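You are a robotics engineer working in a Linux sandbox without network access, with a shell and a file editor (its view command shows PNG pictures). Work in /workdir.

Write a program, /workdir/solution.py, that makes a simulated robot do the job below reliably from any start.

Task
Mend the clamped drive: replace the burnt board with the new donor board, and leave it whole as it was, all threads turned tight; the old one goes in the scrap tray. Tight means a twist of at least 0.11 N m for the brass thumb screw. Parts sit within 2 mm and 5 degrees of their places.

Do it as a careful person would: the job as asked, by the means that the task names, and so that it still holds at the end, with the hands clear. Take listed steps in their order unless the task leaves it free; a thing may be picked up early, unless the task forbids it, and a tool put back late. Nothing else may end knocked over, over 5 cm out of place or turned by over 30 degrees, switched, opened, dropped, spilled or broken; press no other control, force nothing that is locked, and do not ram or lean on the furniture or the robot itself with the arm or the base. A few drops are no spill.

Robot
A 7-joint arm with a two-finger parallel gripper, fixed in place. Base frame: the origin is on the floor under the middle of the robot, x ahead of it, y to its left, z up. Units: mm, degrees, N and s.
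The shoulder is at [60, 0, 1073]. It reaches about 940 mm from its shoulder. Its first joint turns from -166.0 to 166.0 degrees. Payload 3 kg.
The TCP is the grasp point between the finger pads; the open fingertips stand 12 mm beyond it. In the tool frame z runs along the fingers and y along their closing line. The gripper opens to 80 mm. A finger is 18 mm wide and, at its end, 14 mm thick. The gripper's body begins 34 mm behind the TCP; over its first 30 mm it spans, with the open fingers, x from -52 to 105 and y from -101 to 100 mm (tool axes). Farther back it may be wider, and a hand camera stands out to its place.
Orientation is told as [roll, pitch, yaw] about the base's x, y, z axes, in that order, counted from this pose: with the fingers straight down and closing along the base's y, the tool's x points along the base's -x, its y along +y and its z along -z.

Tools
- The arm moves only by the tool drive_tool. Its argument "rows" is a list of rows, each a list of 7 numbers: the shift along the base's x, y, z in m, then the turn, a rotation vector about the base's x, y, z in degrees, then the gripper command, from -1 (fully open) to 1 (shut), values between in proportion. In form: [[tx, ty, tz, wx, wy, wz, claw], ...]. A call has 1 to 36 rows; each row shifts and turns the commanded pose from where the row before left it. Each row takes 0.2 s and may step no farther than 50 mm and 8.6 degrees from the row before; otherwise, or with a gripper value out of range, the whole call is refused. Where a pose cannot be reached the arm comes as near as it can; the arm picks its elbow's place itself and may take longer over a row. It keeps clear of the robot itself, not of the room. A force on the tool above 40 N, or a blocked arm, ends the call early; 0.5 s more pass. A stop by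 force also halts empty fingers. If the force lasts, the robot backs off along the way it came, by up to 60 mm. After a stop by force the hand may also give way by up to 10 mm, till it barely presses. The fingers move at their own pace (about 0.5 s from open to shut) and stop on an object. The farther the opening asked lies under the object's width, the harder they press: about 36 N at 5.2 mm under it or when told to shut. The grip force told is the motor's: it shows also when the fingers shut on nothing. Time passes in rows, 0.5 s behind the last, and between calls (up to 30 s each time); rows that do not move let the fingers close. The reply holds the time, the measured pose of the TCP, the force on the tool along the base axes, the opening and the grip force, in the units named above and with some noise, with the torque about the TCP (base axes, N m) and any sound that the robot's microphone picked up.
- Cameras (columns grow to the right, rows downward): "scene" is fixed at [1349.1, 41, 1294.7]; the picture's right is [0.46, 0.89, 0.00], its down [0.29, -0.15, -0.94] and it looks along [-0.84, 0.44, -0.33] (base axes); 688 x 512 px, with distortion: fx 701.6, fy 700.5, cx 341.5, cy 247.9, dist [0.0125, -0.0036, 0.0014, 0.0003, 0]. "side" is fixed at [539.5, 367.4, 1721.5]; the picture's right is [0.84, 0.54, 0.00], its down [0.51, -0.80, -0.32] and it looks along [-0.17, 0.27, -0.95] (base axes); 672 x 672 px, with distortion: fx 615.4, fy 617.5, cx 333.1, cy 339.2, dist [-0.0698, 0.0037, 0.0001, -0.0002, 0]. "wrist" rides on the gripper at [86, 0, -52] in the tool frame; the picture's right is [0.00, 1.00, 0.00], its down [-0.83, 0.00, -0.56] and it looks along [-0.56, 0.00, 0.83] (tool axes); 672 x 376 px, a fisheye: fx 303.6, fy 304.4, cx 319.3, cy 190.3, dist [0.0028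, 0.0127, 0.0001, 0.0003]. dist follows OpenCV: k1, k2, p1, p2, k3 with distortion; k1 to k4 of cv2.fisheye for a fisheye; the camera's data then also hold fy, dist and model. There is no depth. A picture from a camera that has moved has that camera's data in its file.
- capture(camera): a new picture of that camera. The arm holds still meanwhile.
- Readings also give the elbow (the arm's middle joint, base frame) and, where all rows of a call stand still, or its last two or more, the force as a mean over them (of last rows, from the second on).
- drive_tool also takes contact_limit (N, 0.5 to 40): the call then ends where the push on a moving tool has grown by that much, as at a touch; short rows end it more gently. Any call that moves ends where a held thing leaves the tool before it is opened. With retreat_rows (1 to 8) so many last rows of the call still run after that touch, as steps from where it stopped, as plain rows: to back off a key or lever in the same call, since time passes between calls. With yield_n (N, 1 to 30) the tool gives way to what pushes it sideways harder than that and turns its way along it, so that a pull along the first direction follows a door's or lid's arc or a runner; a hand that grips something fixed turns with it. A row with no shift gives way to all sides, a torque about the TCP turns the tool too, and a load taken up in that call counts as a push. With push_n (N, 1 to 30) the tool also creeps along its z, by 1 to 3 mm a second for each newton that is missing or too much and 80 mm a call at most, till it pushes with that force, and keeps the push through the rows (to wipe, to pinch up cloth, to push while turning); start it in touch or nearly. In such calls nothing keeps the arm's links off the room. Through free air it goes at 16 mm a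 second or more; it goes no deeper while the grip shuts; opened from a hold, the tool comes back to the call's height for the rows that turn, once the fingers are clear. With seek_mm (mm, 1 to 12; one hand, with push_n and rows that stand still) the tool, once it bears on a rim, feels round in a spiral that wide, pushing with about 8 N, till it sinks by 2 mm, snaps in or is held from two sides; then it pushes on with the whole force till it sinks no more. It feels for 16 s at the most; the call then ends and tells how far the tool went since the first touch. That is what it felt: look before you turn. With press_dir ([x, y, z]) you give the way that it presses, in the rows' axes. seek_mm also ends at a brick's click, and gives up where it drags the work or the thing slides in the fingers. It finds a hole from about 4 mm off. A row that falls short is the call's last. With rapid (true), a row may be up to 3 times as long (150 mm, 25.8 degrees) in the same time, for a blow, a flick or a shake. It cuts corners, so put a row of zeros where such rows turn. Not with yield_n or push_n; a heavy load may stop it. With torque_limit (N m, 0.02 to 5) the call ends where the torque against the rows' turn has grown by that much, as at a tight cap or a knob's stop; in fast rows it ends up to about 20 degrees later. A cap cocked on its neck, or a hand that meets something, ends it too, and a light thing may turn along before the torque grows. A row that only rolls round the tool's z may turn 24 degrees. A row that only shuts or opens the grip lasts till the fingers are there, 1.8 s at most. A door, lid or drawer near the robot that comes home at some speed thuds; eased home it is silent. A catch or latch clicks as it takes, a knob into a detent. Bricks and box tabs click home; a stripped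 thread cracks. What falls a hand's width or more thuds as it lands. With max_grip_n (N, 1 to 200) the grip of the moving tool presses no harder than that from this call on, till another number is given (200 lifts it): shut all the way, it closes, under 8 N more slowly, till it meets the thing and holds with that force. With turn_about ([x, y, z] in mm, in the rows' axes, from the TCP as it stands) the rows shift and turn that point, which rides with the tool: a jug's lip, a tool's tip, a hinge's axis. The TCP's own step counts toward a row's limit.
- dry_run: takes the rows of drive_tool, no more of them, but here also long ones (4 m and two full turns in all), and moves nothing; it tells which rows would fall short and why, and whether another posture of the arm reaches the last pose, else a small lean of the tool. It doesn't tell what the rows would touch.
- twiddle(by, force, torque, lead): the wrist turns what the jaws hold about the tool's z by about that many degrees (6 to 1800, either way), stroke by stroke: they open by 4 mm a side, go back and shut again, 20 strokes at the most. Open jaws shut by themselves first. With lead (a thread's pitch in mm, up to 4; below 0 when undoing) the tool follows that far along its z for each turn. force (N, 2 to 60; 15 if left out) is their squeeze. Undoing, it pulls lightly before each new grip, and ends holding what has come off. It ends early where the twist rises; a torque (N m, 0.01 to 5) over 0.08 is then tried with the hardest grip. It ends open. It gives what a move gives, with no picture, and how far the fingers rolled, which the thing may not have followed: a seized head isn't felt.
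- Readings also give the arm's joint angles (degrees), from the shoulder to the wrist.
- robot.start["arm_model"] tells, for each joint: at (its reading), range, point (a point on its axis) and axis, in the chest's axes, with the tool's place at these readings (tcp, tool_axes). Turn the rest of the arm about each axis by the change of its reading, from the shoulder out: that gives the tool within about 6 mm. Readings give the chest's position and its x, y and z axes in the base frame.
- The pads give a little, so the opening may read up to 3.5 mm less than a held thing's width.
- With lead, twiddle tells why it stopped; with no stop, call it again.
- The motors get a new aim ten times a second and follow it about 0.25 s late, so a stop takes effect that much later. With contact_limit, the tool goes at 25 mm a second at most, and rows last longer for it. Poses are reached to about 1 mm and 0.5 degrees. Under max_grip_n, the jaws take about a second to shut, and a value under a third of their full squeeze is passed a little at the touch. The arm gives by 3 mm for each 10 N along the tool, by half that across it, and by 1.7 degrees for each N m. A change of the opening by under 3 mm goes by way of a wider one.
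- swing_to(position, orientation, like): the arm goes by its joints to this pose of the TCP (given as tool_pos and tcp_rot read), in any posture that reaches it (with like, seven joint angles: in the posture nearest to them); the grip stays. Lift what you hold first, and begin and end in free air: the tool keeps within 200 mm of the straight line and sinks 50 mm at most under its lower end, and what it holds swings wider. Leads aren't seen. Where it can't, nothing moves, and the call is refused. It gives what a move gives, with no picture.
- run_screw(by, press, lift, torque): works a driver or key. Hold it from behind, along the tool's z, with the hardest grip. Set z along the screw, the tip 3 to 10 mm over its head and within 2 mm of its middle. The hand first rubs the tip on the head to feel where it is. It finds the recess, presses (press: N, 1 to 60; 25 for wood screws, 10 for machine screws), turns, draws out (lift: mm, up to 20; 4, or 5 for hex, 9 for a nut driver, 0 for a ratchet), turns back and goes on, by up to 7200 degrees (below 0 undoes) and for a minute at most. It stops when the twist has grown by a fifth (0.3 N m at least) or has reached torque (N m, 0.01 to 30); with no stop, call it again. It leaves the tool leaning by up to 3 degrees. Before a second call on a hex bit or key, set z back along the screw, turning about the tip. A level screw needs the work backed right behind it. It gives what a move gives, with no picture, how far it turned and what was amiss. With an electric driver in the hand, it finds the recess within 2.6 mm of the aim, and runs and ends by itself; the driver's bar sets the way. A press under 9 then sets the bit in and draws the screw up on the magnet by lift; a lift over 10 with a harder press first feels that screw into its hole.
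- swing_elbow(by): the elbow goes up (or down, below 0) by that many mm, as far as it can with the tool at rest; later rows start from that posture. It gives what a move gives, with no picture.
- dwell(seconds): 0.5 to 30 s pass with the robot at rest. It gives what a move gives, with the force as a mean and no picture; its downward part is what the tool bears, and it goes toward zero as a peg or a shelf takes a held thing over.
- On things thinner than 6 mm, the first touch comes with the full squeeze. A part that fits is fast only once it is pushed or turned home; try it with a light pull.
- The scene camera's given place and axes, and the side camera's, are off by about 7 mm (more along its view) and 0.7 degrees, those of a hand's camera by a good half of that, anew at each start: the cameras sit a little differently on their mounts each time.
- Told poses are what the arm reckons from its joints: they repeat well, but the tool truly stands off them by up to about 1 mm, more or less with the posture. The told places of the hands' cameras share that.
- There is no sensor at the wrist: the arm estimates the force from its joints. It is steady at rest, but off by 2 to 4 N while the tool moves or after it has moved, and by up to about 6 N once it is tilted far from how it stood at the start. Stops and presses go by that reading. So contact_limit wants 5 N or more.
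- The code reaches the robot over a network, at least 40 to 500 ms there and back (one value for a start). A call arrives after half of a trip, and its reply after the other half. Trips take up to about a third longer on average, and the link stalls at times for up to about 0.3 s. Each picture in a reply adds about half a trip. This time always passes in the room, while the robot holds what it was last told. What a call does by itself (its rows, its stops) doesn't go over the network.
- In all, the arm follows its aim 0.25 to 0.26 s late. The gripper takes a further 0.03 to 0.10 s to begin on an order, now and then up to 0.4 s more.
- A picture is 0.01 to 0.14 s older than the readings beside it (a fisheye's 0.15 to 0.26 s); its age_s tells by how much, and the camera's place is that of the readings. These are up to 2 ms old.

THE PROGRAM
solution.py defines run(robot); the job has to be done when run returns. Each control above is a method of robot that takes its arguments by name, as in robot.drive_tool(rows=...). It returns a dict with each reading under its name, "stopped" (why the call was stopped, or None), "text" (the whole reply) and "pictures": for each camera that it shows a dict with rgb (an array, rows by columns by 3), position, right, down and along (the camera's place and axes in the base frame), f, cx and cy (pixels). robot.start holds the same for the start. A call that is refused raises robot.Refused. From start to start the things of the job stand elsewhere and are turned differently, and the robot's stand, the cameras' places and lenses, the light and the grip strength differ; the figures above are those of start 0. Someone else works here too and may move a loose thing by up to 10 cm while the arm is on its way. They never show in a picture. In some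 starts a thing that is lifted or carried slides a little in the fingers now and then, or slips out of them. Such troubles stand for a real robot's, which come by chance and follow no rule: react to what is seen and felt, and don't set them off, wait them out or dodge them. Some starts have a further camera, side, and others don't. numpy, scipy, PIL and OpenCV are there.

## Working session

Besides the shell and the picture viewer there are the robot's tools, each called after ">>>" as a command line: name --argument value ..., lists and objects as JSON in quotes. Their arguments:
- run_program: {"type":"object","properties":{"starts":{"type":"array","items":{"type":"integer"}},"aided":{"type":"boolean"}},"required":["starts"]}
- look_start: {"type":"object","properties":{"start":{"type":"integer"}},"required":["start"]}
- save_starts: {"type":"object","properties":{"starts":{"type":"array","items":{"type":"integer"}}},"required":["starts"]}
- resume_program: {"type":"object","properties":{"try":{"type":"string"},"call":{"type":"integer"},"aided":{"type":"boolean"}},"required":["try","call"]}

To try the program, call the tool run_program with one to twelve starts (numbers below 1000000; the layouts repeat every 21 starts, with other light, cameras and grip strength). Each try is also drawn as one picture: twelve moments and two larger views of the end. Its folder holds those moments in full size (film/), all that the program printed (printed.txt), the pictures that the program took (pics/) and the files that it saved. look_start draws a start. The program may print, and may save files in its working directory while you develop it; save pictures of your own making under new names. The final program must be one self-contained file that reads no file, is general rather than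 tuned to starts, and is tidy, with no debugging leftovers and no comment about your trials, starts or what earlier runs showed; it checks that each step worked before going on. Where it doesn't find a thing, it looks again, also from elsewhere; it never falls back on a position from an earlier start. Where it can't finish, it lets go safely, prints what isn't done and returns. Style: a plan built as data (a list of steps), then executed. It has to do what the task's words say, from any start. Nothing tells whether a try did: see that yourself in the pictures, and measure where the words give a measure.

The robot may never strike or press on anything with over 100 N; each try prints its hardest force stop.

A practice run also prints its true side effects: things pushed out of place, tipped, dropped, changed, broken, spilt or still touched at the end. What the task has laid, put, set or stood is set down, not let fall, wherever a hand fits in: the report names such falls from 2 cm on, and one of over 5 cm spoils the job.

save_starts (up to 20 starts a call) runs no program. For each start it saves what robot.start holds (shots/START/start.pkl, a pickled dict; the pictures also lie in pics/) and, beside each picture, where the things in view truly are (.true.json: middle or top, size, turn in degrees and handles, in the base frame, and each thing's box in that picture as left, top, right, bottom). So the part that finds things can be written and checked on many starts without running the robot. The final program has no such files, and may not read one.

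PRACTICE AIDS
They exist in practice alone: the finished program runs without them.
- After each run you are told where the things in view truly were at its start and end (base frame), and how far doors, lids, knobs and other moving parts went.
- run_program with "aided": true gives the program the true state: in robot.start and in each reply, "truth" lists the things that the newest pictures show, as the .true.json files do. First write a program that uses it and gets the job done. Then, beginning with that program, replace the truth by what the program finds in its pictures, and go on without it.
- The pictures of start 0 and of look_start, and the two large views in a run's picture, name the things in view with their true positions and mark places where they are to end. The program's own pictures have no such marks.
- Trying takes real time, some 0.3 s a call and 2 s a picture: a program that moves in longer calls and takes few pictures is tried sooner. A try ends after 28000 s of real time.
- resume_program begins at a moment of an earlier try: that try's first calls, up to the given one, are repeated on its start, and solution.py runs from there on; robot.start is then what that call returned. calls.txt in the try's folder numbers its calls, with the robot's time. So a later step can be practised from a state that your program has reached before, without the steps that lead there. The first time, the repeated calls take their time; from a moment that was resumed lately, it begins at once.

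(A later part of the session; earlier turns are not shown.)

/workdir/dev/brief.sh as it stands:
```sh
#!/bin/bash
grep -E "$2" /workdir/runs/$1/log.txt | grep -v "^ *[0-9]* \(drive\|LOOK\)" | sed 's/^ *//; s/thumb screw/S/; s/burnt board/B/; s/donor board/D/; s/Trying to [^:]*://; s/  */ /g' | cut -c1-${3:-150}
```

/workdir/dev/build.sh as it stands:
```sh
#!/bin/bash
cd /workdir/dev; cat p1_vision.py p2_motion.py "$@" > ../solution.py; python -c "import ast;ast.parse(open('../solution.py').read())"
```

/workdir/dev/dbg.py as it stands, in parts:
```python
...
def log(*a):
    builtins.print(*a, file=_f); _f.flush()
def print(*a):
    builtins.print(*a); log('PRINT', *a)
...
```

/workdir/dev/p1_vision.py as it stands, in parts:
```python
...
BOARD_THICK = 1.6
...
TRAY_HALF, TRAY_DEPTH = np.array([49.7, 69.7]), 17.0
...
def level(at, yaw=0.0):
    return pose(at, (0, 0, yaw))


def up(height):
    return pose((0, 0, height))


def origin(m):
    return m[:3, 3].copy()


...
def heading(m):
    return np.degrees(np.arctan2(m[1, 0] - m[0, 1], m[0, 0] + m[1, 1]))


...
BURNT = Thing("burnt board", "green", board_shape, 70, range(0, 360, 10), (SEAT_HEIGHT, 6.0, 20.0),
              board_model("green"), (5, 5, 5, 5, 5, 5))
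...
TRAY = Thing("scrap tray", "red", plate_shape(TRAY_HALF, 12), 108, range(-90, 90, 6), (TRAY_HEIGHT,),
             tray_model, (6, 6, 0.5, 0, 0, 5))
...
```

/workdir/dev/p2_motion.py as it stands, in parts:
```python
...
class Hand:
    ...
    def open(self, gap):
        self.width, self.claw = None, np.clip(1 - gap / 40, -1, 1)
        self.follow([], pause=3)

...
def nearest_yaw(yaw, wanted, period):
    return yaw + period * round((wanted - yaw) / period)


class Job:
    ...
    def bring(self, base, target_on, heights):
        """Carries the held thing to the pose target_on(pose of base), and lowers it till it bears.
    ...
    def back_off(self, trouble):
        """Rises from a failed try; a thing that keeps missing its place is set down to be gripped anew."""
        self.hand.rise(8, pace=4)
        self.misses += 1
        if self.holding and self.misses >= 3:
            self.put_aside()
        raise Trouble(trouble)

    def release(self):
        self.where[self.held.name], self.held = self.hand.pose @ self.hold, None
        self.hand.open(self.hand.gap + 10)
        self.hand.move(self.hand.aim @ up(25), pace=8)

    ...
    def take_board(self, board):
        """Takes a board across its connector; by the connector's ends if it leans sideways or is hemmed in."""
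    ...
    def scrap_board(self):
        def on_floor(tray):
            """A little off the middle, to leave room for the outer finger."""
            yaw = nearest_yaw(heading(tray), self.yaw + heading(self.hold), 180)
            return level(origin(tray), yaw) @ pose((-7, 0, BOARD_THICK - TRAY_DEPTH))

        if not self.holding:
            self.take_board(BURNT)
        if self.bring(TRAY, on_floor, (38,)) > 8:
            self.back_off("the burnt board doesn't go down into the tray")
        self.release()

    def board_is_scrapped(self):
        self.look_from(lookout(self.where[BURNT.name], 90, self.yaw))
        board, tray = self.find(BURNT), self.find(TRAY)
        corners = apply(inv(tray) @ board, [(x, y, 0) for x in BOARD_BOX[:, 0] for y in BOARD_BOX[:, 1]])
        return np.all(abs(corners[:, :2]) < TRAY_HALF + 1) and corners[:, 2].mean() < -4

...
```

>>> run_program --starts '[37,38,39,40,42,43,44,45,46,47,48,49]' --aided true

```text
start 37: the program ran to its end; ended at 442 s after 143 calls; force stops 0; side effects: none; picture: runs/039_start37/film.png
truly, at the start (base frame, mm): donor board middle [286.0, 599.0, 770.0], turned 16.0 degrees; brass thumb screw middle [497.0, 633.0, 795.0], turned 0.0 degrees; burnt board middle [495.0, 635.0, 790.0], turned 0.0 degrees; scrap tray top [627.0, 540.0, 756.0], turned 0.0 degrees; screw rest middle [430.0, 490.0, 759.0], turned 0.0 degrees; scrap tray middle [627.0, 540.0, 763.0], turned 0.0 degrees
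truly, at the end (base frame, mm): donor board middle [495.0, 635.0, 790.0], turned 0.0 degrees; brass thumb screw middle [497.0, 633.0, 795.0], turned -41.0 degrees; burnt board middle [621.0, 540.0, 760.0], turned 0.0 degrees; scrap tray top [627.0, 540.0, 756.0], turned 0.0 degrees; screw rest middle [430.0, 490.0, 759.0], turned 0.0 degrees; scrap tray middle [627.0, 540.0, 763.0], turned 0.0 degrees; board rest middle [286.0, 599.0, 759.0], turned 16.0 degrees; yellow cloth middle [783.0, 564.0, 768.0], its own corners [[865.0, 545.0, 757.0], [806.0, 509.0, 751.0], [718.0, 481.0, 757.0], [787.0, 695.0, 751.0]], 35% lying open; leaflet middle [450.0, 937.0, 883.0], turned 1.0 degrees
The drive is mended.

start 38: the program ran to its end; ended at 465 s after 145 calls; force stops 0; side effects: none; picture: runs/039_start38/film.png
truly, at the start (base frame, mm): donor board middle [313.0, 498.0, 770.0], turned -2.0 degrees; brass thumb screw middle [497.0, 633.0, 795.0], turned 0.0 degrees; burnt board middle [495.0, 635.0, 790.0], turned 0.0 degrees; scrap tray top [627.0, 540.0, 756.0], turned 0.0 degrees; screw rest middle [430.0, 490.0, 759.0], turned 0.0 degrees; board rest middle [313.0, 498.0, 759.0], turned -2.0 degrees
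truly, at the end (base frame, mm): donor board middle [495.0, 635.0, 790.0], turned 1.0 degrees; brass thumb screw middle [497.0, 633.0, 795.0], turned -38.0 degrees; burnt board middle [620.0, 539.0, 760.0], turned 0.0 degrees; scrap tray top [627.0, 540.0, 756.0], turned 0.0 degrees; screw rest middle [431.0, 490.0, 759.0], turned 0.0 degrees; scrap tray middle [627.0, 540.0, 763.0], turned 0.0 degrees; board rest middle [313.0, 498.0, 759.0], turned -2.0 degrees; yellow cloth middle [783.0, 564.0, 768.0], its own corners [[865.0, 545.0, 757.0], [806.0, 509.0, 751.0], [718.0, 481.0, 757.0], [787.0, 695.0, 751.0]], 35% lying open; leaflet middle [459.0, 934.0, 883.0], turned 2.0 degrees
The drive is mended.

start 39: the program ran to its end; ended at 571 s after 146 calls; force stops 0; side effects: none; picture: runs/039_start39/film.png
truly, at the start (base frame, mm): donor board middle [292.0, 511.0, 770.0], turned -18.0 degrees; brass thumb screw middle [497.0, 633.0, 795.0], turned 0.0 degrees; burnt board middle [495.0, 635.0, 790.0], turned 0.0 degrees; scrap tray top [627.0, 540.0, 756.0], turned 0.0 degrees; screw rest middle [430.0, 490.0, 759.0], turned 0.0 degrees; board rest middle [292.0, 511.0, 759.0], turned -18.0 degrees; scrap tray middle [627.0, 540.0, 763.0], turned 0.0 degrees
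truly, at the end (base frame, mm): donor board middle [495.0, 635.0, 790.0], turned 0.0 degrees; brass thumb screw middle [497.0, 633.0, 795.0], turned -39.0 degrees; burnt board middle [620.0, 540.0, 760.0], turned 0.0 degrees; scrap tray top [627.0, 540.0, 756.0], turned 0.0 degrees; screw rest middle [430.0, 490.0, 759.0], turned 0.0 degrees; scrap tray middle [627.0, 540.0, 763.0], turned 0.0 degrees; board rest middle [292.0, 511.0, 759.0], turned -18.0 degrees; yellow cloth middle [783.0, 565.0, 768.0], its own corners [[864.0, 545.0, 757.0], [805.0, 510.0, 751.0], [718.0, 481.0, 757.0], [787.0, 695.0, 751.0]], 35% lying open
The drive is mended.

start 40: the program ran to its end; ended at 442 s after 146 calls; force stops 0; side effects: none; picture: runs/039_start40/film.png
truly, at the start (base frame, mm): donor board middle [317.0, 508.0, 770.0], turned -25.0 degrees; brass thumb screw middle [497.0, 633.0, 795.0], turned 0.0 degrees; burnt board middle [495.0, 635.0, 790.0], turned 0.0 degrees; scrap tray top [627.0, 540.0, 756.0], turned 0.0 degrees
truly, at the end (base frame, mm): donor board middle [495.0, 635.0, 790.0], turned 0.0 degrees; brass thumb screw middle [497.0, 633.0, 795.0], turned -43.0 degrees; burnt board middle [620.0, 540.0, 760.0], turned 0.0 degrees; scrap tray top [627.0, 540.0, 756.0], turned 0.0 degrees; screw rest middle [430.0, 490.0, 759.0], turned 0.0 degrees; scrap tray middle [627.0, 540.0, 763.0], turned 0.0 degrees; board rest middle [317.0, 508.0, 759.0], turned -25.0 degrees; yellow cloth middle [783.0, 565.0, 768.0], its own corners [[864.0, 545.0, 757.0], [805.0, 510.0, 751.0], [718.0, 481.0, 757.0], [787.0, 695.0, 751.0]], 35% lying open
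The drive is mended.

start 42: the program ran to its end; ended at 440 s after 143 calls; force stops 0; side effects: none; picture: runs/039_start42/film.png
truly, at the start (base frame, mm): donor board middle [203.0, 577.0, 770.0], turned -8.0 degrees; brass thumb screw middle [397.0, 633.0, 795.0], turned 0.0 degrees; burnt board middle [395.0, 635.0, 790.0], turned 0.0 degrees; scrap tray top [527.0, 540.0, 756.0], turned 0.0 degrees; blue corner bumper middle [-70.0, 506.0, 758.0], turned 4.0 degrees; blue corner bumper middle [-120.0, 500.0, 758.0], turned 95.0 degrees; blue corner bumper middle [-170.0, 506.0, 758.0], turned -84.0 degrees; lower case half middle [-145.0, 620.0, 758.0], turned 0.0 degrees; ribbed case lid middle [5.0, 635.0, 758.0], turned 12.0 degrees; green bridge board middle [-292.0, 615.0, 770.0], turned 0.0 degrees; parts board middle [-293.0, 635.0, 761.0], turned 0.0 degrees; board rest middle [203.0, 577.0, 759.0], turned -8.0 degrees
truly, at the end (base frame, mm): donor board middle [395.0, 635.0, 790.0], turned 0.0 degrees; brass thumb screw middle [397.0, 633.0, 795.0], turned -40.0 degrees; burnt board middle [520.0, 540.0, 760.0], turned 0.0 degrees; scrap tray top [527.0, 540.0, 756.0], turned 0.0 degrees; screw rest middle [330.0, 490.0, 759.0], turned 0.0 degrees; scrap tray middle [527.0, 540.0, 763.0], turned 0.0 degrees; board rest middle [203.0, 577.0, 759.0], turned -8.0 degrees; yellow cloth middle [683.0, 565.0, 768.0], its own corners [[764.0, 545.0, 757.0], [705.0, 510.0, 751.0], [618.0, 481.0, 757.0], [687.0, 695.0, 751.0]], 35% lying open
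The drive is mended.

start 43: the program ran to its end; ended at 432 s after 143 calls; force stops 0; side effects: none; picture: runs/039_start43/film.png
truly, at the start (base frame, mm): donor board middle [259.0, 595.0, 770.0], turned -10.0 degrees; brass thumb screw middle [447.0, 633.0, 795.0], turned 0.0 degrees; burnt board middle [445.0, 635.0, 790.0], turned 0.0 degrees; scrap tray top [577.0, 540.0, 756.0], turned 0.0 degrees; screw rest middle [380.0, 490.0, 759.0], turned 0.0 degrees; board rest middle [259.0, 595.0, 759.0], turned -10.0 degrees; scrap tray middle [577.0, 540.0, 763.0], turned 0.0 degrees
truly, at the end (base frame, mm): donor board middle [445.0, 635.0, 790.0], turned 0.0 degrees; brass thumb screw middle [447.0, 633.0, 795.0], turned -39.0 degrees; burnt board middle [570.0, 539.0, 760.0], turned 1.0 degrees; scrap tray top [577.0, 540.0, 756.0], turned 0.0 degrees; screw rest middle [381.0, 490.0, 759.0], turned 0.0 degrees; scrap tray middle [577.0, 540.0, 763.0], turned 0.0 degrees; board rest middle [259.0, 595.0, 759.0], turned -10.0 degrees; yellow cloth middle [733.0, 564.0, 768.0], its own corners [[815.0, 545.0, 757.0], [756.0, 509.0, 751.0], [668.0, 481.0, 757.0], [737.0, 695.0, 751.0]], 35% lying open
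The drive is mended.

start 44: the program ran to its end; ended at 445 s after 144 calls; force stops 0; side effects: none; picture: runs/039_start44/film.png
truly, at the start (base frame, mm): donor board middle [286.0, 472.0, 770.0], turned 20.0 degrees; brass thumb screw middle [497.0, 583.0, 795.0], turned 0.0 degrees; burnt board middle [495.0, 585.0, 790.0], turned 0.0 degrees; scrap tray top [627.0, 490.0, 756.0], turned 0.0 degrees; screw rest middle [430.0, 440.0, 759.0], turned 0.0 degrees; board rest middle [286.0, 472.0, 759.0], turned 20.0 degrees; scrap tray middle [627.0, 490.0, 763.0], turned 0.0 degrees; blue corner bumper middle [30.0, 456.0, 758.0], turned 4.0 degrees
truly, at the end (base frame, mm): donor board middle [495.0, 585.0, 790.0], turned 0.0 degrees; brass thumb screw middle [497.0, 583.0, 795.0], turned -38.0 degrees; burnt board middle [620.0, 490.0, 760.0], turned 0.0 degrees; scrap tray top [627.0, 490.0, 756.0], turned 0.0 degrees; screw rest middle [430.0, 440.0, 759.0], turned 0.0 degrees; scrap tray middle [627.0, 490.0, 763.0], turned 0.0 degrees; board rest middle [286.0, 472.0, 759.0], turned 20.0 degrees; yellow cloth middle [783.0, 515.0, 768.0], its own corners [[864.0, 495.0, 757.0], [805.0, 460.0, 751.0], [718.0, 431.0, 757.0], [787.0, 645.0, 751.0]], 35% lying open
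The drive is mended.

start 45: the program ran to its end; ended at 465 s after 146 calls; force stops 0; side effects: none; picture: runs/039_start45/film.png
truly, at the start (base frame, mm): donor board middle [243.0, 624.0, 770.0], turned -15.0 degrees; brass thumb screw middle [447.0, 683.0, 795.0], turned 0.0 degrees; burnt board middle [445.0, 685.0, 790.0], turned 0.0 degrees; scrap tray top [577.0, 590.0, 756.0], turned 0.0 degrees
truly, at the end (base frame, mm): donor board middle [445.0, 685.0, 790.0], turned 0.0 degrees; brass thumb screw middle [447.0, 683.0, 795.0], turned -42.0 degrees; burnt board middle [570.0, 590.0, 760.0], turned 0.0 degrees; scrap tray top [577.0, 590.0, 756.0], turned 0.0 degrees; screw rest middle [380.0, 540.0, 759.0], turned 0.0 degrees; scrap tray middle [577.0, 590.0, 763.0], turned 0.0 degrees; board rest middle [243.0, 624.0, 759.0], turned -15.0 degrees; yellow cloth middle [733.0, 615.0, 768.0], its own corners [[814.0, 595.0, 757.0], [755.0, 560.0, 751.0], [668.0, 531.0, 757.0], [737.0, 745.0, 751.0]], 35% lying open
The drive is mended.

start 46: the program ran to its end; ended at 432 s after 143 calls; force stops 0; side effects: none; picture: runs/039_start46/film.png
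truly, at the start (base frame, mm): donor board middle [198.0, 559.0, 770.0], turned 1.0 degrees; brass thumb screw middle [397.0, 583.0, 795.0], turned 0.0 degrees; burnt board middle [395.0, 585.0, 790.0], turned 0.0 degrees; scrap tray top [527.0, 490.0, 756.0], turned 0.0 degrees; screw rest middle [330.0, 440.0, 759.0], turned 0.0 degrees; board rest middle [198.0, 559.0, 759.0], turned 1.0 degrees; ribbed case lid middle [5.0, 585.0, 758.0], turned 12.0 degrees; scrap tray middle [527.0, 490.0, 763.0], turned 0.0 degrees; blue corner bumper middle [-70.0, 456.0, 758.0], turned 4.0 degrees
truly, at the end (base frame, mm): donor board middle [395.0, 585.0, 790.0], turned 0.0 degrees; brass thumb screw middle [397.0, 583.0, 795.0], turned -44.0 degrees; burnt board middle [520.0, 490.0, 760.0], turned 0.0 degrees; scrap tray top [527.0, 490.0, 756.0], turned 0.0 degrees; screw rest middle [331.0, 440.0, 759.0], turned 0.0 degrees; scrap tray middle [527.0, 490.0, 763.0], turned 0.0 degrees; board rest middle [198.0, 559.0, 759.0], turned 1.0 degrees; yellow cloth middle [683.0, 514.0, 768.0], its own corners [[765.0, 495.0, 757.0], [706.0, 459.0, 751.0], [618.0, 431.0, 757.0], [687.0, 645.0, 751.0]], 35% lying open
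The drive is mended.

start 47: the program ran to its end; ended at 529 s after 144 calls; force stops 0; side effects: none; picture: runs/039_start47/film.png
truly, at the start (base frame, mm): donor board middle [248.0, 642.0, 770.0], turned 14.0 degrees; brass thumb screw middle [447.0, 683.0, 795.0], turned 0.0 degrees; burnt board middle [445.0, 685.0, 790.0], turned 0.0 degrees; scrap tray top [577.0, 590.0, 756.0], turned 0.0 degrees; blue corner bumper middle [-20.0, 556.0, 758.0], turned 4.0 degrees; blue corner bumper middle [-70.0, 550.0, 758.0], turned 95.0 degrees; blue corner bumper middle [-120.0, 556.0, 758.0], turned -84.0 degrees; lower case half middle [-95.0, 670.0, 758.0], turned 0.0 degrees; ribbed case lid middle [55.0, 685.0, 758.0], turned 12.0 degrees; green bridge board middle [-242.0, 665.0, 770.0], turned 0.0 degrees; board rest middle [248.0, 642.0, 759.0], turned 14.0 degrees; parts board middle [-243.0, 685.0, 761.0], turned 0.0 degrees
truly, at the end (base frame, mm): donor board middle [445.0, 685.0, 790.0], turned 0.0 degrees; brass thumb screw middle [447.0, 683.0, 795.0], turned -40.0 degrees; burnt board middle [569.0, 590.0, 760.0], turned 0.0 degrees; scrap tray top [577.0, 590.0, 756.0], turned 0.0 degrees; screw rest middle [380.0, 540.0, 759.0], turned 0.0 degrees; scrap tray middle [577.0, 590.0, 763.0], turned 0.0 degrees; board rest middle [248.0, 642.0, 759.0], turned 14.0 degrees; yellow cloth middle [733.0, 615.0, 768.0], its own corners [[814.0, 595.0, 757.0], [755.0, 560.0, 751.0], [668.0, 531.0, 757.0], [737.0, 745.0, 751.0]], 35% lying open
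The drive is mended.

start 48: the program ran to its end; ended at 443 s after 145 calls; force stops 0; side effects: none; picture: runs/039_start48/film.png
truly, at the start (base frame, mm): donor board middle [243.0, 574.0, 770.0], turned -20.0 degrees; brass thumb screw middle [447.0, 633.0, 795.0], turned 0.0 degrees; burnt board middle [445.0, 635.0, 790.0], turned 0.0 degrees; scrap tray top [577.0, 540.0, 756.0], turned 0.0 degrees; board rest middle [243.0, 574.0, 759.0], turned -20.0 degrees; blue corner bumper middle [-20.0, 506.0, 758.0], turned 4.0 degrees; ribbed case lid middle [55.0, 635.0, 758.0], turned 12.0 degrees; screw rest middle [380.0, 490.0, 759.0], turned 0.0 degrees; blue corner bumper middle [-70.0, 500.0, 758.0], turned 95.0 degrees; blue corner bumper middle [-120.0, 506.0, 758.0], turned -84.0 degrees
truly, at the end (base frame, mm): donor board middle [445.0, 635.0, 790.0], turned 0.0 degrees; brass thumb screw middle [447.0, 633.0, 795.0], turned -42.0 degrees; burnt board middle [566.0, 541.0, 760.0], turned 0.0 degrees; scrap tray top [577.0, 540.0, 756.0], turned 0.0 degrees; screw rest middle [381.0, 490.0, 759.0], turned 0.0 degrees; scrap tray middle [577.0, 540.0, 763.0], turned 0.0 degrees; board rest middle [243.0, 574.0, 759.0], turned -20.0 degrees; yellow cloth middle [733.0, 564.0, 768.0], its own corners [[815.0, 545.0, 757.0], [756.0, 509.0, 751.0], [668.0, 481.0, 757.0], [737.0, 695.0, 751.0]], 35% lying open; leaflet middle [370.0, 946.0, 883.0], turned 0.0 degrees
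The drive is mended.

start 49: the program ran to its end; ended at 487 s after 143 calls; force stops 0; side effects: none; picture: runs/039_start49/film.png
truly, at the start (base frame, mm): donor board middle [196.0, 606.0, 770.0], turned -15.0 degrees; brass thumb screw middle [397.0, 633.0, 795.0], turned 0.0 degrees; burnt board middle [395.0, 635.0, 790.0], turned 0.0 degrees; scrap tray top [527.0, 540.0, 756.0], turned 0.0 degrees; screw rest middle [330.0, 490.0, 759.0], turned 0.0 degrees; board rest middle [196.0, 606.0, 759.0], turned -15.0 degrees; scrap tray middle [527.0, 540.0, 763.0], turned 0.0 degrees; ribbed case lid middle [5.0, 635.0, 758.0], turned 12.0 degrees; yellow cloth middle [683.0, 564.0, 768.0], its own corners [[765.0, 545.0, 757.0], [706.0, 509.0, 751.0], [618.0, 481.0, 757.0], [687.0, 695.0, 751.0]], 35% lying open
truly, at the end (base frame, mm): donor board middle [395.0, 635.0, 790.0], turned 0.0 degrees; brass thumb screw middle [397.0, 633.0, 795.0], turned -40.0 degrees; burnt board middle [521.0, 540.0, 760.0], turned 0.0 degrees; scrap tray top [527.0, 540.0, 756.0], turned 0.0 degrees; screw rest middle [330.0, 490.0, 759.0], turned 0.0 degrees; scrap tray middle [527.0, 540.0, 763.0], turned 0.0 degrees; board rest middle [196.0, 606.0, 759.0], turned -15.0 degrees; yellow cloth middle [683.0, 564.0, 768.0], its own corners [[765.0, 545.0, 757.0], [706.0, 509.0, 751.0], [618.0, 481.0, 757.0], [687.0, 695.0, 751.0]], 35% lying open
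The drive is mended.
```

```bash
cd /workdir/dev; cat > margins.py <<'EOF'
import re,sys,glob,numpy as np
for d in sorted(sum((glob.glob(f'/workdir/runs/{p}_*') for p in sys.argv[1:]),[])):
    T=open(d+'/log.txt').read(); o=[]
    for n,k in (('drive','Dr'),('burnt board','B'),('donor board','D'),('scrap tray','T'),('screw rest','R')):
        q=[float(x) for x in re.findall(r'SEES %s True q([\d.]+)'%n,T)]; f=len(re.findall(r'SEES %s False'%n,T))
        o.append('%s%.2f%s'%(k,min(q),'(%d)'%f if f else ''))
    for n,k in (('thumb screw','hS'),('burnt board','hB'),('donor board','hD')):
        q=[float(x) for x in re.findall(r'HOLD %s \w+ q([\d.]+)'%n,T)]; o.append('%s%.2f/%d'%(k,min(q),len(q)))
    o.append('br '+' '.join(re.findall(r'BRING (\S+)',T)))
    o.append('h '+' '.join('%.1f'%float(x) if x!='None' else x for x in re.findall(r'SCREW_HEIGHT (\S+)',T)))
    o.append('tw '+' '.join(x for x in re.findall(r'twidd.* (-?[\d.]+)\n',T)))
    print(d.split('/')[-1][4:],*o)
EOF
python margins.py 039; grep -h "twidd\|tighten_screw" ../runs/039_start48/log.txt | sed 's/ \[[^]]*\] \[[^]]*\]//' | cut -c1-190
```

```text
start37 Dr0.92 B1.00 D0.96 T0.88 R1.00 hS0.93/4 hB1.00/1 hD1.00/2 br -0.09 -0.88 0.00 -0.24 h -0.2 None -0.0 -0.1 tw -720.0 -720.0 -170.0 720.0 608.0 2.0
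start38 Dr0.91 B1.00 D0.98 T0.86 R1.00 hS0.94/4 hB1.00/1 hD0.93/3 br -0.31 -1.16 -0.54 -0.45 h -0.1 None -0.4 -0.1 tw -720.0 -720.0 -170.0 720.0 605.0 2.0
start39 Dr0.97 B1.00 D0.98 T0.95 R1.00 hS0.90/4 hB0.96/1 hD1.00/2 br -0.23 2.27 -0.34 -0.15 h -0.2 None -0.1 -0.2 tw -720.0 -720.0 -170.0 720.0 720.0 441.0 2.0
start40 Dr1.00 B0.98 D0.98 T0.95 R1.00 hS0.96/4 hB1.00/1 hD1.00/3 br -0.40 -0.69 -0.12 -0.26 h -0.1 None -0.1 -0.1 tw -720.0 -720.0 -170.0 720.0 609.0 2.0
start42 Dr0.95 B1.00 D0.98 T0.88 R1.00 hS0.84/4 hB1.00/1 hD1.00/2 br 0.11 -1.45 -0.26 -0.48 h -0.1 None -0.2 -0.2 tw -720.0 -720.0 -190.0 720.0 623.0 2.0
start43 Dr0.83 B0.98 D0.92 T0.98 R0.94 hS0.86/4 hB0.93/1 hD0.95/2 br -0.52 -1.37 -0.07 -0.34 h -0.0 None -0.1 -0.2 tw -720.0 -720.0 -180.0 720.0 678.0 2.0
start44 Dr0.95 B1.00 D0.92 T0.88 R1.00 hS0.96/4 hB1.00/1 hD0.95/2 br -0.22 -1.06 -0.27 -0.26 h -0.1 None -0.1 -0.1 tw -720.0 -720.0 -170.0 720.0 674.0 2.0
start45 Dr0.91 B1.00 D0.91 T0.88 R1.00 hS0.84/4 hB1.00/1 hD0.79/3 br -0.34 -1.06 -0.40 -0.90 h -0.3 None -0.4 -0.2 tw -720.0 -720.0 -170.0 720.0 625.0 2.0
start46 Dr1.00 B0.98 D1.00 T0.86 R1.00 hS0.84/4 hB1.00/1 hD1.00/2 br -0.26 -0.87 -0.14 -0.06 h -0.2 None -0.2 -0.1 tw -720.0 -720.0 -190.0 720.0 624.0 2.0
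start47 Dr0.91 B0.97 D1.00 T0.93 R1.00 hS0.90/4 hB1.00/1 hD0.96/2 br -0.23 -0.90 -0.09 -0.77 h -0.2 None -0.2 -0.2 tw -720.0 -720.0 -170.0 720.0 720.0 670.0 2.0
start48 Dr0.92 B1.00 D0.99 T0.90 R1.00 hS0.91/5 hB1.00/1 hD1.00/2 br -0.30 -1.06 -0.31 -0.32 h -0.3 None -0.3 -0.2 tw -720.0 -720.0 -180.0 720.0 609.0 2.0
start49 Dr1.00 B1.00 D1.00 T0.90 R1.00 hS0.92/4 hB0.92/1 hD1.00/2 br -0.36 -0.92 -0.25 -0.38 h -0.2 None -0.1 -0.1 tw -720.0 -720.0 -190.0 720.0 609.0 2.0
 21 drive reach_round_screw<twiddle<undo_screw<park_screw t30 g 34.0 F [-1.0, -0.5, 1.5] Mz -0.11  
 22 twidd twiddle<twiddle<undo_screw<park_screw t80 g 27.6 F [-0.5, -1.6, 1.3] Mz -0.1  -720.0
 23 drive reach_round_screw<twiddle<undo_screw<park_screw t81 g 27.6 F [-0.7, -1.3, 1.6] Mz -0.09  
 24 twidd twiddle<twiddle<undo_screw<park_screw t139 g 26.8 F [-3.4, -1.0, -1.0] Mz -0.1  -720.0
 25 drive reach_round_screw<twiddle<undo_screw<park_screw t140 g 26.8 F [-3.5, -1.0, -0.9] Mz -0.11  
 26 twidd twiddle<twiddle<undo_screw<park_screw t156 g 16.8 F [0.3, 0.3, -2.0] Mz 0.08 it has come off its thread and is still held -180.0
116 drive reach_round_screw<twiddle<refit_screw t279 g 29.6 F [-1.6, -1.2, 0.3] Mz 0.09  
117 twidd twiddle<twiddle<refit_screw t328 g 28.0 F [-2.0, -0.7, 1.0] Mz -0.09  720.0
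118 drive reach_round_screw<twiddle<refit_screw t329 g 28.0 F [-1.4, -1.5, -0.2] Mz -0.06  
119 twidd twiddle<twiddle<refit_screw t390 g 27.6 F [-1.0, -0.5, -1.2] Mz -0.05 the twist at the wrist rose to the torque asked for 609.0
125 drive reach_round_screw<twiddle<tighten_screw t397 g 33.6 F [-0.6, 0.2, 1.2] Mz 0.0  
126 twidd twiddle<twiddle<tighten_screw t409 g 27.6 F [-2.2, -2.4, -0.1] Mz -0.1 the twist at the wrist rose to the torque asked for 2.0
127 drive reach_round_screw<tighten_screw t412 g 27.6 F [-1.5, -0.1, -0.7] Mz -0.05  
128 drive grip<tighten_screw t414 g 16.8 F [-0.5, 0.1, 1.1] Mz -0.04  
129 drive tighten_screw t418 g 16.8 F [-2.6, -4.4, 0.1] Mz -0.02  
130 drive open<tighten_screw t419 g 29.6 F [-2.1, -3.9, -0.5] Mz -0.01  
131 drive reach_round_screw<tighten_screw t423 g 29.6 F [-1.6, -0.6, -0.2] Mz -0.1  
132 drive grip<tighten_screw t426 g 16.8 F [-1.2, 1.1, 0.1] Mz -0.09  
133 drive tighten_screw t430 g 16.8 F [-3.3, -2.4, 2.2] Mz -0.08  
134 drive open<tighten_screw t431 g 29.6 F [-1.9, -0.6, 0.0] Mz -0.09  
```

```bash
cd /workdir/dev; cp p1_vision.py bak4_p1.py; cp p2_motion.py bak4_p2.py; python - <<'EOF'
s=open('p2_motion.py').read()
old=s[s.index('        def on_floor(tray):'):s.index('    def board_is_scrapped')]
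new='''        def on_floor(tray):
            yaw = nearest_yaw(heading(tray), self.yaw + heading(self.hold), 180)
            return level(origin(tray), yaw) @ up(BOARD_THICK - TRAY_DEPTH)

        if not self.holding:
            self.take_board(BURNT)
        if self.bring(TRAY, on_floor, (38, 20)) > 8:
            self.back_off("the burnt board doesn't go down into the tray")
        self.release(room=6)

'''
s=s.replace(old,new)
s=s.replace('''    def release(self):
        self.where[self.held.name], self.held = self.hand.pose @ self.hold, None
        self.hand.open(self.hand.gap + 10)
''','''    def release(self, room=10):
        self.where[self.held.name], self.held = self.hand.pose @ self.hold, None
        self.hand.open(self.hand.gap + room)
''')
open('p2_motion.py','w').write(s)
EOF
./build.sh dbg.py
```

```text
(no output)
```

>>> run_program --starts '[50,51,52,53]' --aided true

```text
start 50: the program ran to its end; ended at 444 s after 146 calls; force stops 0; side effects: none; picture: runs/040_start50/film.png
truly, at the start (base frame, mm): donor board middle [207.0, 565.0, 770.0], turned 29.0 degrees; brass thumb screw middle [397.0, 633.0, 795.0], turned 0.0 degrees; burnt board middle [395.0, 635.0, 790.0], turned 0.0 degrees; scrap tray top [527.0, 540.0, 756.0], turned 0.0 degrees; blue corner bumper middle [-70.0, 506.0, 758.0], turned 4.0 degrees; board rest middle [207.0, 565.0, 759.0], turned 29.0 degrees; blue corner bumper middle [-120.0, 500.0, 758.0], turned 95.0 degrees; ribbed case lid middle [5.0, 635.0, 758.0], turned 12.0 degrees; blue corner bumper middle [-170.0, 506.0, 758.0], turned -84.0 degrees; screw rest middle [330.0, 490.0, 759.0], turned 0.0 degrees
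truly, at the end (base frame, mm): donor board middle [395.0, 634.0, 790.0], turned 0.0 degrees; brass thumb screw middle [397.0, 633.0, 795.0], turned -41.0 degrees; burnt board middle [527.0, 540.0, 760.0], turned 0.0 degrees; scrap tray top [527.0, 540.0, 756.0], turned 0.0 degrees; screw rest middle [330.0, 490.0, 759.0], turned 0.0 degrees; scrap tray middle [527.0, 540.0, 763.0], turned 0.0 degrees; board rest middle [207.0, 565.0, 759.0], turned 29.0 degrees; yellow cloth middle [683.0, 564.0, 768.0], its own corners [[765.0, 545.0, 757.0], [706.0, 509.0, 751.0], [618.0, 481.0, 757.0], [687.0, 695.0, 751.0]], 35% lying open
The drive is mended.

start 51: the program ran to its end; ended at 529 s after 172 calls; force stops 0; side effects: none; picture: runs/040_start51/film.png
truly, at the start (base frame, mm): donor board middle [318.0, 504.0, 770.0], turned -13.0 degrees; brass thumb screw middle [497.0, 633.0, 795.0], turned 0.0 degrees; burnt board middle [495.0, 635.0, 790.0], turned 0.0 degrees; scrap tray top [627.0, 540.0, 756.0], turned 0.0 degrees; board rest middle [318.0, 504.0, 759.0], turned -13.0 degrees; blue corner bumper middle [30.0, 506.0, 758.0], turned 4.0 degrees; screw rest middle [430.0, 490.0, 759.0], turned 0.0 degrees; blue corner bumper middle [-20.0, 500.0, 758.0], turned 95.0 degrees; ribbed case lid middle [105.0, 635.0, 758.0], turned 12.0 degrees; blue corner bumper middle [-70.0, 506.0, 758.0], turned -84.0 degrees
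truly, at the end (base frame, mm): donor board middle [496.0, 635.0, 790.0], turned 0.0 degrees; brass thumb screw middle [497.0, 633.0, 795.0], turned -49.0 degrees; burnt board middle [628.0, 540.0, 760.0], turned 0.0 degrees; scrap tray top [627.0, 540.0, 756.0], turned 0.0 degrees; screw rest middle [430.0, 490.0, 759.0], turned 0.0 degrees; scrap tray middle [627.0, 540.0, 763.0], turned 0.0 degrees; board rest middle [318.0, 504.0, 759.0], turned -13.0 degrees; yellow cloth middle [783.0, 564.0, 768.0], its own corners [[865.0, 545.0, 757.0], [806.0, 509.0, 751.0], [718.0, 481.0, 757.0], [787.0, 695.0, 751.0]], 35% lying open
Trying to lay the burnt board in the scrap tray: it slipped out of the fingers.
The drive is mended.

start 52: the program ran to its end; ended at 443 s after 155 calls; force stops 0; side effects: none; picture: runs/040_start52/film.png
truly, at the start (base frame, mm): donor board middle [242.0, 519.0, 770.0], turned -9.0 degrees; brass thumb screw middle [447.0, 633.0, 795.0], turned 0.0 degrees; burnt board middle [445.0, 635.0, 790.0], turned 0.0 degrees; scrap tray top [577.0, 540.0, 756.0], turned 0.0 degrees; board rest middle [242.0, 519.0, 759.0], turned -9.0 degrees; screw rest middle [380.0, 490.0, 759.0], turned 0.0 degrees; ribbed case lid middle [55.0, 635.0, 758.0], turned 12.0 degrees; blue corner bumper middle [-20.0, 506.0, 758.0], turned 4.0 degrees
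truly, at the end (base frame, mm): donor board middle [445.0, 635.0, 790.0], turned 0.0 degrees; brass thumb screw middle [447.0, 633.0, 795.0], turned -41.0 degrees; burnt board middle [575.0, 540.0, 760.0], turned 1.0 degrees; scrap tray top [577.0, 540.0, 756.0], turned 0.0 degrees; screw rest middle [380.0, 490.0, 759.0], turned 0.0 degrees; scrap tray middle [577.0, 540.0, 763.0], turned 0.0 degrees; board rest middle [242.0, 519.0, 759.0], turned -9.0 degrees; yellow cloth middle [733.0, 564.0, 768.0], its own corners [[815.0, 545.0, 757.0], [756.0, 509.0, 751.0], [668.0, 481.0, 757.0], [737.0, 695.0, 751.0]], 35% lying open; leaflet middle [368.0, 933.0, 883.0], turned 3.0 degrees
Trying to turn the thumb screw in: the screw's tip misses its thread.
The drive is mended.

start 53: the program ran to its end; ended at 457 s after 145 calls; force stops 0; side effects: none; picture: runs/040_start53/film.png
truly, at the start (base frame, mm): donor board middle [224.0, 494.0, 770.0], turned -3.0 degrees; brass thumb screw middle [447.0, 633.0, 795.0], turned 0.0 degrees; burnt board middle [445.0, 635.0, 790.0], turned 0.0 degrees; scrap tray top [577.0, 540.0, 756.0], turned 0.0 degrees
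truly, at the end (base frame, mm): donor board middle [445.0, 635.0, 790.0], turned 0.0 degrees; brass thumb screw middle [447.0, 633.0, 795.0], turned -39.0 degrees; burnt board middle [578.0, 540.0, 760.0], turned 0.0 degrees; scrap tray top [577.0, 540.0, 756.0], turned 0.0 degrees; screw rest middle [380.0, 490.0, 759.0], turned 0.0 degrees; scrap tray middle [577.0, 540.0, 763.0], turned 0.0 degrees; board rest middle [224.0, 494.0, 759.0], turned -3.0 degrees; yellow cloth middle [733.0, 565.0, 768.0], its own corners [[814.0, 545.0, 757.0], [755.0, 510.0, 751.0], [668.0, 481.0, 757.0], [737.0, 695.0, 751.0]], 35% lying open
The drive is mended.
```

```bash
cd /workdir/dev; python margins.py 040; for s in 50 51 52 53; do grep -h "scrap_board\|SEES scrap" ../runs/040_start$s/log.txt | grep -v "take_board\|LOOK" | sed 's/<scrap_board//; s/ Mz [-0-9.]*//' | cut -c1-130 | tail -n 9 | grep "feel\|release\|SEES"; done
```

```text
start50 Dr0.95 B1.00 D0.94 T0.90 R0.94 hS0.80/4 hB1.00/3 hD1.00/2 br -0.13 -0.20 -0.17 -0.47 h -0.2 None -0.1 -0.3 tw -720.0 -720.0 -190.0 720.0 674.0 2.0
start51 Dr0.89 B0.94 D0.97 T0.73(1) R1.00 hS0.86/5 hB0.95/4 hD0.97/2 br -0.64 -0.26 -0.36 0.62 h -0.1 None -0.3 -0.3 tw -720.0 -720.0 -170.0 720.0 720.0 82.0 2.0
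start52 Dr0.97 B0.98 D1.00 T0.86 R1.00 hS0.91/7 hB1.00/2 hD1.00/2 br -0.12 -0.43 -0.06 2.23 -0.27 h -0.1 None -0.2 -0.0 tw -720.0 -720.0 -180.0 720.0 609.0 1.0
start53 Dr0.83 B0.98 D0.92 T0.82 R1.00 hS0.84/4 hB0.92/2 hD1.00/2 br -0.59 -0.36 -0.72 -0.81 h -0.1 None -0.3 -0.2 tw -720.0 -720.0 -180.0 720.0 605.0 2.0
      SEES scrap tray True q0.93 [527.01 538.76 763.15] y-0.1 t0.0 true [527.0, 540.0, 763.0] y0 t0 0.0s
 62 drive feel<bring t206 [547.4, 534.9, 773.3] [-0.5, 0.0, 89.9] g 7.8 F [-0.5, -1.3, 1.2] stopped in row 13: the force on the to
 63 drive feel<bring t208 [547.7, 535.0, 773.3] [-0.5, 0.0, 89.9] g 7.8 F [-0.6, -1.9, 0.5] stopped in row 3: the force on the too
 64 drive open<release t209 [547.7, 535.0, 773.3] [-0.5, 0.0, 89.9] g 13.7 F [-0.5, -1.5, -0.3]  
 65 drive release t210 [547.9, 534.8, 797.8] [-0.6, 0.0, 89.9] g 13.7 F [-0.6, -1.5, -1.6]  
      SEES scrap tray True q1.00 [526.84 538.81 763.56] y-0.1 t0.0 true [527.0, 540.0, 763.0] y0 t0 0.0s
      SEES scrap tray True q0.95 [526.68 539.35 763.61] y-0.1 t0.0 true [527.0, 540.0, 763.0] y0 t0 0.0s
      SEES scrap tray True q0.95 [526.86 539.2  763.71] y-0.1 t0.0 true [527.0, 540.0, 763.0] y0 t0 0.0s
      SEES scrap tray True q0.73 [628.44 538.52 763.33] y-0.1 t0.0 true [627.0, 540.0, 763.0] y0 t0 0.3s
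 84 drive feel<bring t254 [648.8, 534.8, 770.4] [0.0, -0.3, 90.3] g 8.0 F [-1.6, -0.8, 3.4]  
 85 drive open<release t255 [648.9, 534.7, 770.4] [0.0, -0.3, 90.3] g 14.3 F [-1.3, -0.5, -1.1]  
 86 drive release t257 [648.6, 533.9, 792.0] [0.0, -0.3, 90.2] g 14.3 F [-1.7, -0.1, -1.1]  
      SEES scrap tray True q0.93 [628.52 538.48 763.26] y-0.2 t0.0 true [627.0, 540.0, 763.0] y0 t0 0.0s
      SEES scrap tray True q1.00 [628.36 538.77 763.42] y-0.3 t0.0 true [627.0, 540.0, 763.0] y0 t0 0.0s
      SEES scrap tray True q0.95 [628.35 538.89 763.63] y-0.2 t0.0 true [627.0, 540.0, 763.0] y0 t0 0.0s
      SEES scrap tray True q0.86 [577.36 538.7  763.52] y-0.1 t0.0 true [577.0, 540.0, 763.0] y0 t0 0.0s
 60 drive feel<bring t202 [598.0, 534.4, 770.2] [-0.5, 0.4, 90.1] g 8.2 F [-0.6, -1.1, 1.5] stopped in row 13: the force on the to
 61 drive feel<bring t203 [598.1, 534.3, 770.1] [-0.8, 0.5, 90.2] g 8.2 F [-1.2, -1.0, 5.3]  
 62 drive open<release t205 [598.1, 534.4, 770.3] [-0.8, 0.4, 90.2] g 14.2 F [-0.3, 0.1, 0.6]  
 63 drive release t206 [597.0, 534.0, 791.2] [-0.6, 0.9, 90.2] g 14.2 F [0.0, 0.2, -1.6]  
      SEES scrap tray True q1.00 [577.81 539.23 764.03] y-0.1 t0.0 true [577.0, 540.0, 763.0] y0 t0 0.0s
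      SEES scrap tray True q1.00 [579.19 539.27 765.01] y-0.1 t0.0 true [577.0, 540.0, 763.0] y0 t0 0.0s
      SEES scrap tray True q1.00 [578.23 539.17 764.25] y-0.1 t0.0 true [577.0, 540.0, 763.0] y0 t0 0.0s
      SEES scrap tray True q0.82 [577.16 539.82 763.23] y-0.2 t0.0 true [577.0, 540.0, 763.0] y0 t0 0.0s
 60 drive feel<bring t214 [597.8, 534.8, 770.1] [0.0, 0.0, 90.0] g 8.0 F [-0.4, 0.2, 1.0] stopped in row 13: the force on the tool
 61 drive feel<bring t216 [598.3, 535.2, 770.1] [0.0, 0.0, 90.0] g 8.0 F [-0.1, -0.1, 0.9] stopped in row 3: the force on the tool
 62 drive open<release t217 [598.3, 535.1, 770.0] [0.0, 0.0, 90.0] g 14.0 F [0.0, 0.5, -0.2]  
 63 drive release t219 [598.3, 535.4, 795.1] [0.0, 0.0, 90.0] g 14.0 F [-1.6, 1.1, 0.0]  
      SEES scrap tray True q1.00 [577.13 539.91 763.35] y-0.2 t0.0 true [577.0, 540.0, 763.0] y0 t0 0.0s
      SEES scrap tray True q0.98 [577.26 540.05 763.37] y-0.3 t0.0 true [577.0, 540.0, 763.0] y0 t0 0.0s
      SEES scrap tray True q0.98 [577.35 540.09 763.52] y-0.3 t0.0 true [577.0, 540.0, 763.0] y0 t0 0.0s
```

```bash
cd /workdir/dev; ./brief.sh 040_start51 'SEES (scrap|burnt)|HOLD burnt|PRINT|BRING' 140 | sed -n '3,30p'; echo; n=$(grep -n "turn the thumb screw in" ../runs/040_start52/log.txt | head -1 | cut -d: -f1); sed -n "$n,$((n+70))p" ../runs/040_start52/log.txt | grep "HOLD\|feel<bring\|BRING\|MARK\|drive bring" | sed 's/<start_screw<refit_screw//; s/ Mz [-0-9.]*//; s/  */ /g' | cut -c1-150
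```

```text
SEES B True q1.00 [496.55 634.05 790.85] y-0.1 t0.5 true [495.0, 635.0, 790.0] y0 t0 0.0s
SEES B True q0.94 [496.57 634.07 790.76] y-0.1 t0.4 true [495.0, 635.0, 790.0] y0 t0 0.0s
PRINT it slipped out of the fingers.
SEES B True q1.00 [621.93 543.11 760.54] y0.1 t1.1 true [621.0, 544.0, 760.0] y0 t0 0.6s
SEES B True q1.00 [622.62 543.51 760.08] y-0.4 t0.6 true [621.0, 544.0, 760.0] y0 t0 0.0s
SEES B True q1.00 [622.46 543.43 760.48] y-0.4 t0.4 true [621.0, 544.0, 760.0] y0 t0 0.0s
HOLD B True q1.00 [ 4.55 19.96 -12.84] [-90.12 0.57 -0.03] at [628.38 538.48 798.98] y-0.5 t0.7 true [627.0, 539.0, 799.0] y-1 t1
SEES scrap tray True q0.90 [628.29 538.78 763.42] y-0.2 t0.0 true [627.0, 540.0, 763.0] y0 t0 0.0s
HOLD B True q1.00 [ 4.67 19.92 -12.71] [-90.22 -0.08 -0.14] at [628.53 539.48 781.47] y-0.1 t0.5 true [627.0, 540.0, 781.0] y0 t1
SEES scrap tray False q0.40 true [627.0, 540.0, 763.0] y0 t0 0.3s
HOLD B True q0.95 [ 4.74 20.04 -12.97] [-90.04 0.77 0.17] at [608.8 543.52 833.02] y-0.0 t0.8 true [607.0, 544.0, 833.0] y0 t0
SEES scrap tray True q1.00 [628.51 538.77 763.42] y-0.3 t0.0 true [627.0, 540.0, 763.0] y0 t0 0.0s
HOLD B True q1.00 [ 4.72 19.94 -12.75] [-90.28 0.02 -0.05] at [628.43 538.72 781.32] y-0.6 t1.0 true [627.0, 539.0, 781.0] y0 t1
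SEES scrap tray True q0.73 [628.44 538.52 763.33] y-0.1 t0.0 true [627.0, 540.0, 763.0] y0 t0 0.3s
BRING -0.26 true [628.0, 540.0, 760.0] y0 t0
SEES B True q1.00 [628.91 539.03 759.95] y-0.0 t0.3 true [628.0, 540.0, 760.0] y0 t0 0.0s
SEES scrap tray True q0.93 [628.52 538.48 763.26] y-0.2 t0.0 true [627.0, 540.0, 763.0] y0 t0 0.0s
BRING -0.36 true [496.0, 635.0, 790.0] y0 t0
BRING 0.62 true [498.0, 632.0, 799.0] y-4 t0
SEES B True q1.00 [628.74 539.25 760.19] y-0.0 t0.4 true [628.0, 540.0, 760.0] y0 t0 0.0s
SEES scrap tray True q1.00 [628.36 538.77 763.42] y-0.3 t0.0 true [627.0, 540.0, 763.0] y0 t0 0.0s
SEES B True q1.00 [628.76 539.4 760.23] y0.0 t0.3 true [628.0, 540.0, 760.0] y0 t0 0.0s
SEES scrap tray True q0.95 [628.35 538.89 763.63] y-0.2 t0.0 true [627.0, 540.0, 763.0] y0 t0 0.0s
PRINT The drive is mended.

 MARK_DRIVE [-0. -0.65 -0. ]
 HOLD thumb screw True q0.95 [ 0.63 -0.16 -2.91] [ 0.1 0.3 -0.05] at [448.37 633.07 809.49] y89.9 t0.3 true [448.0, 633.0, 809.0] y-2 t0
 MARK_DRIVE [-0.71 0.06 0. ]
 HOLD thumb screw True q1.00 [ 0.92 -0.15 -3.08] [ 0.1 0.18 -0.03] at [447.26 632.58 803.92] y89.9 t0.2 true [447.0, 633.0, 804.0] y-2 t0
 MARK_DRIVE [-0.26 -0.12 -0. ]
110 drive bring t261 [448.1, 631.4, 817.9] [0.0, 0.0, 89.8] g 16.8 F [-0.4, 0.3, -0.1] 
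111 drive feel<bring t263 [448.3, 631.5, 815.0] [0.0, 0.0, 89.8] g 16.6 F [-0.2, 0.1, 1.0] stopped in row 5: the force on the tool changed by as much 
112 drive feel<bring t264 [448.2, 631.7, 815.0] [-0.1, -0.5, 89.8] g 16.6 F [-0.3, 0.2, 0.5] stopped in row 4: the force on the tool changed by as muc
 BRING 2.23 true [448.0, 631.0, 799.0] y-2 t2
 HOLD thumb screw True q0.96 [-1.78 -0.18 -3.34] [ 0.1 -1.39 -0.01] at [448.48 630.01 809.07] y89.9 t1.4 true [448.0, 630.0, 809.0] y-2 t2
 MARK_DRIVE [ 0.03 -0.15 -0. ]
 HOLD thumb screw True q0.91 [-1.84 -0.16 -3.29] [ 0.1 -1.56 -0.2 ] at [448. 631.86 809.26] y89.9 t0.2 true [447.0, 633.0, 809.0] y-2 t0
 MARK_DRIVE [-0.4 -0.25 -0. ]
 HOLD thumb screw True q0.92 [-1.5 -0.17 -3.52] [ 0.1 -1.7 -0.27] at [448.12 632.65 804.02] y89.9 t0.3 true [447.0, 633.0, 804.0] y-2 t0
 MARK_DRIVE [-0.18 -0.24 -0. ]
120 drive bring t270 [447.9, 634.0, 817.9] [0.6, 1.4, 89.8] g 16.6 F [-0.4, 0.3, 0.2] 
121 drive feel<bring t272 [447.9, 634.5, 812.9] [0.4, 1.7, 89.9] g 16.6 F [-0.7, 0.3, 0.7] stopped in row 6: the force on the tool changed by as much 
122 drive feel<bring t273 [447.9, 634.5, 812.9] [0.4, 1.7, 89.8] g 16.6 F [-0.9, 0.2, 0.2] stopped in row 3: the force on the tool changed by as much 
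 BRING -0.27 true [447.0, 633.0, 797.0] y-2 t0
 MARK_DRIVE [ 0.01 -0.33 -0. ]
```

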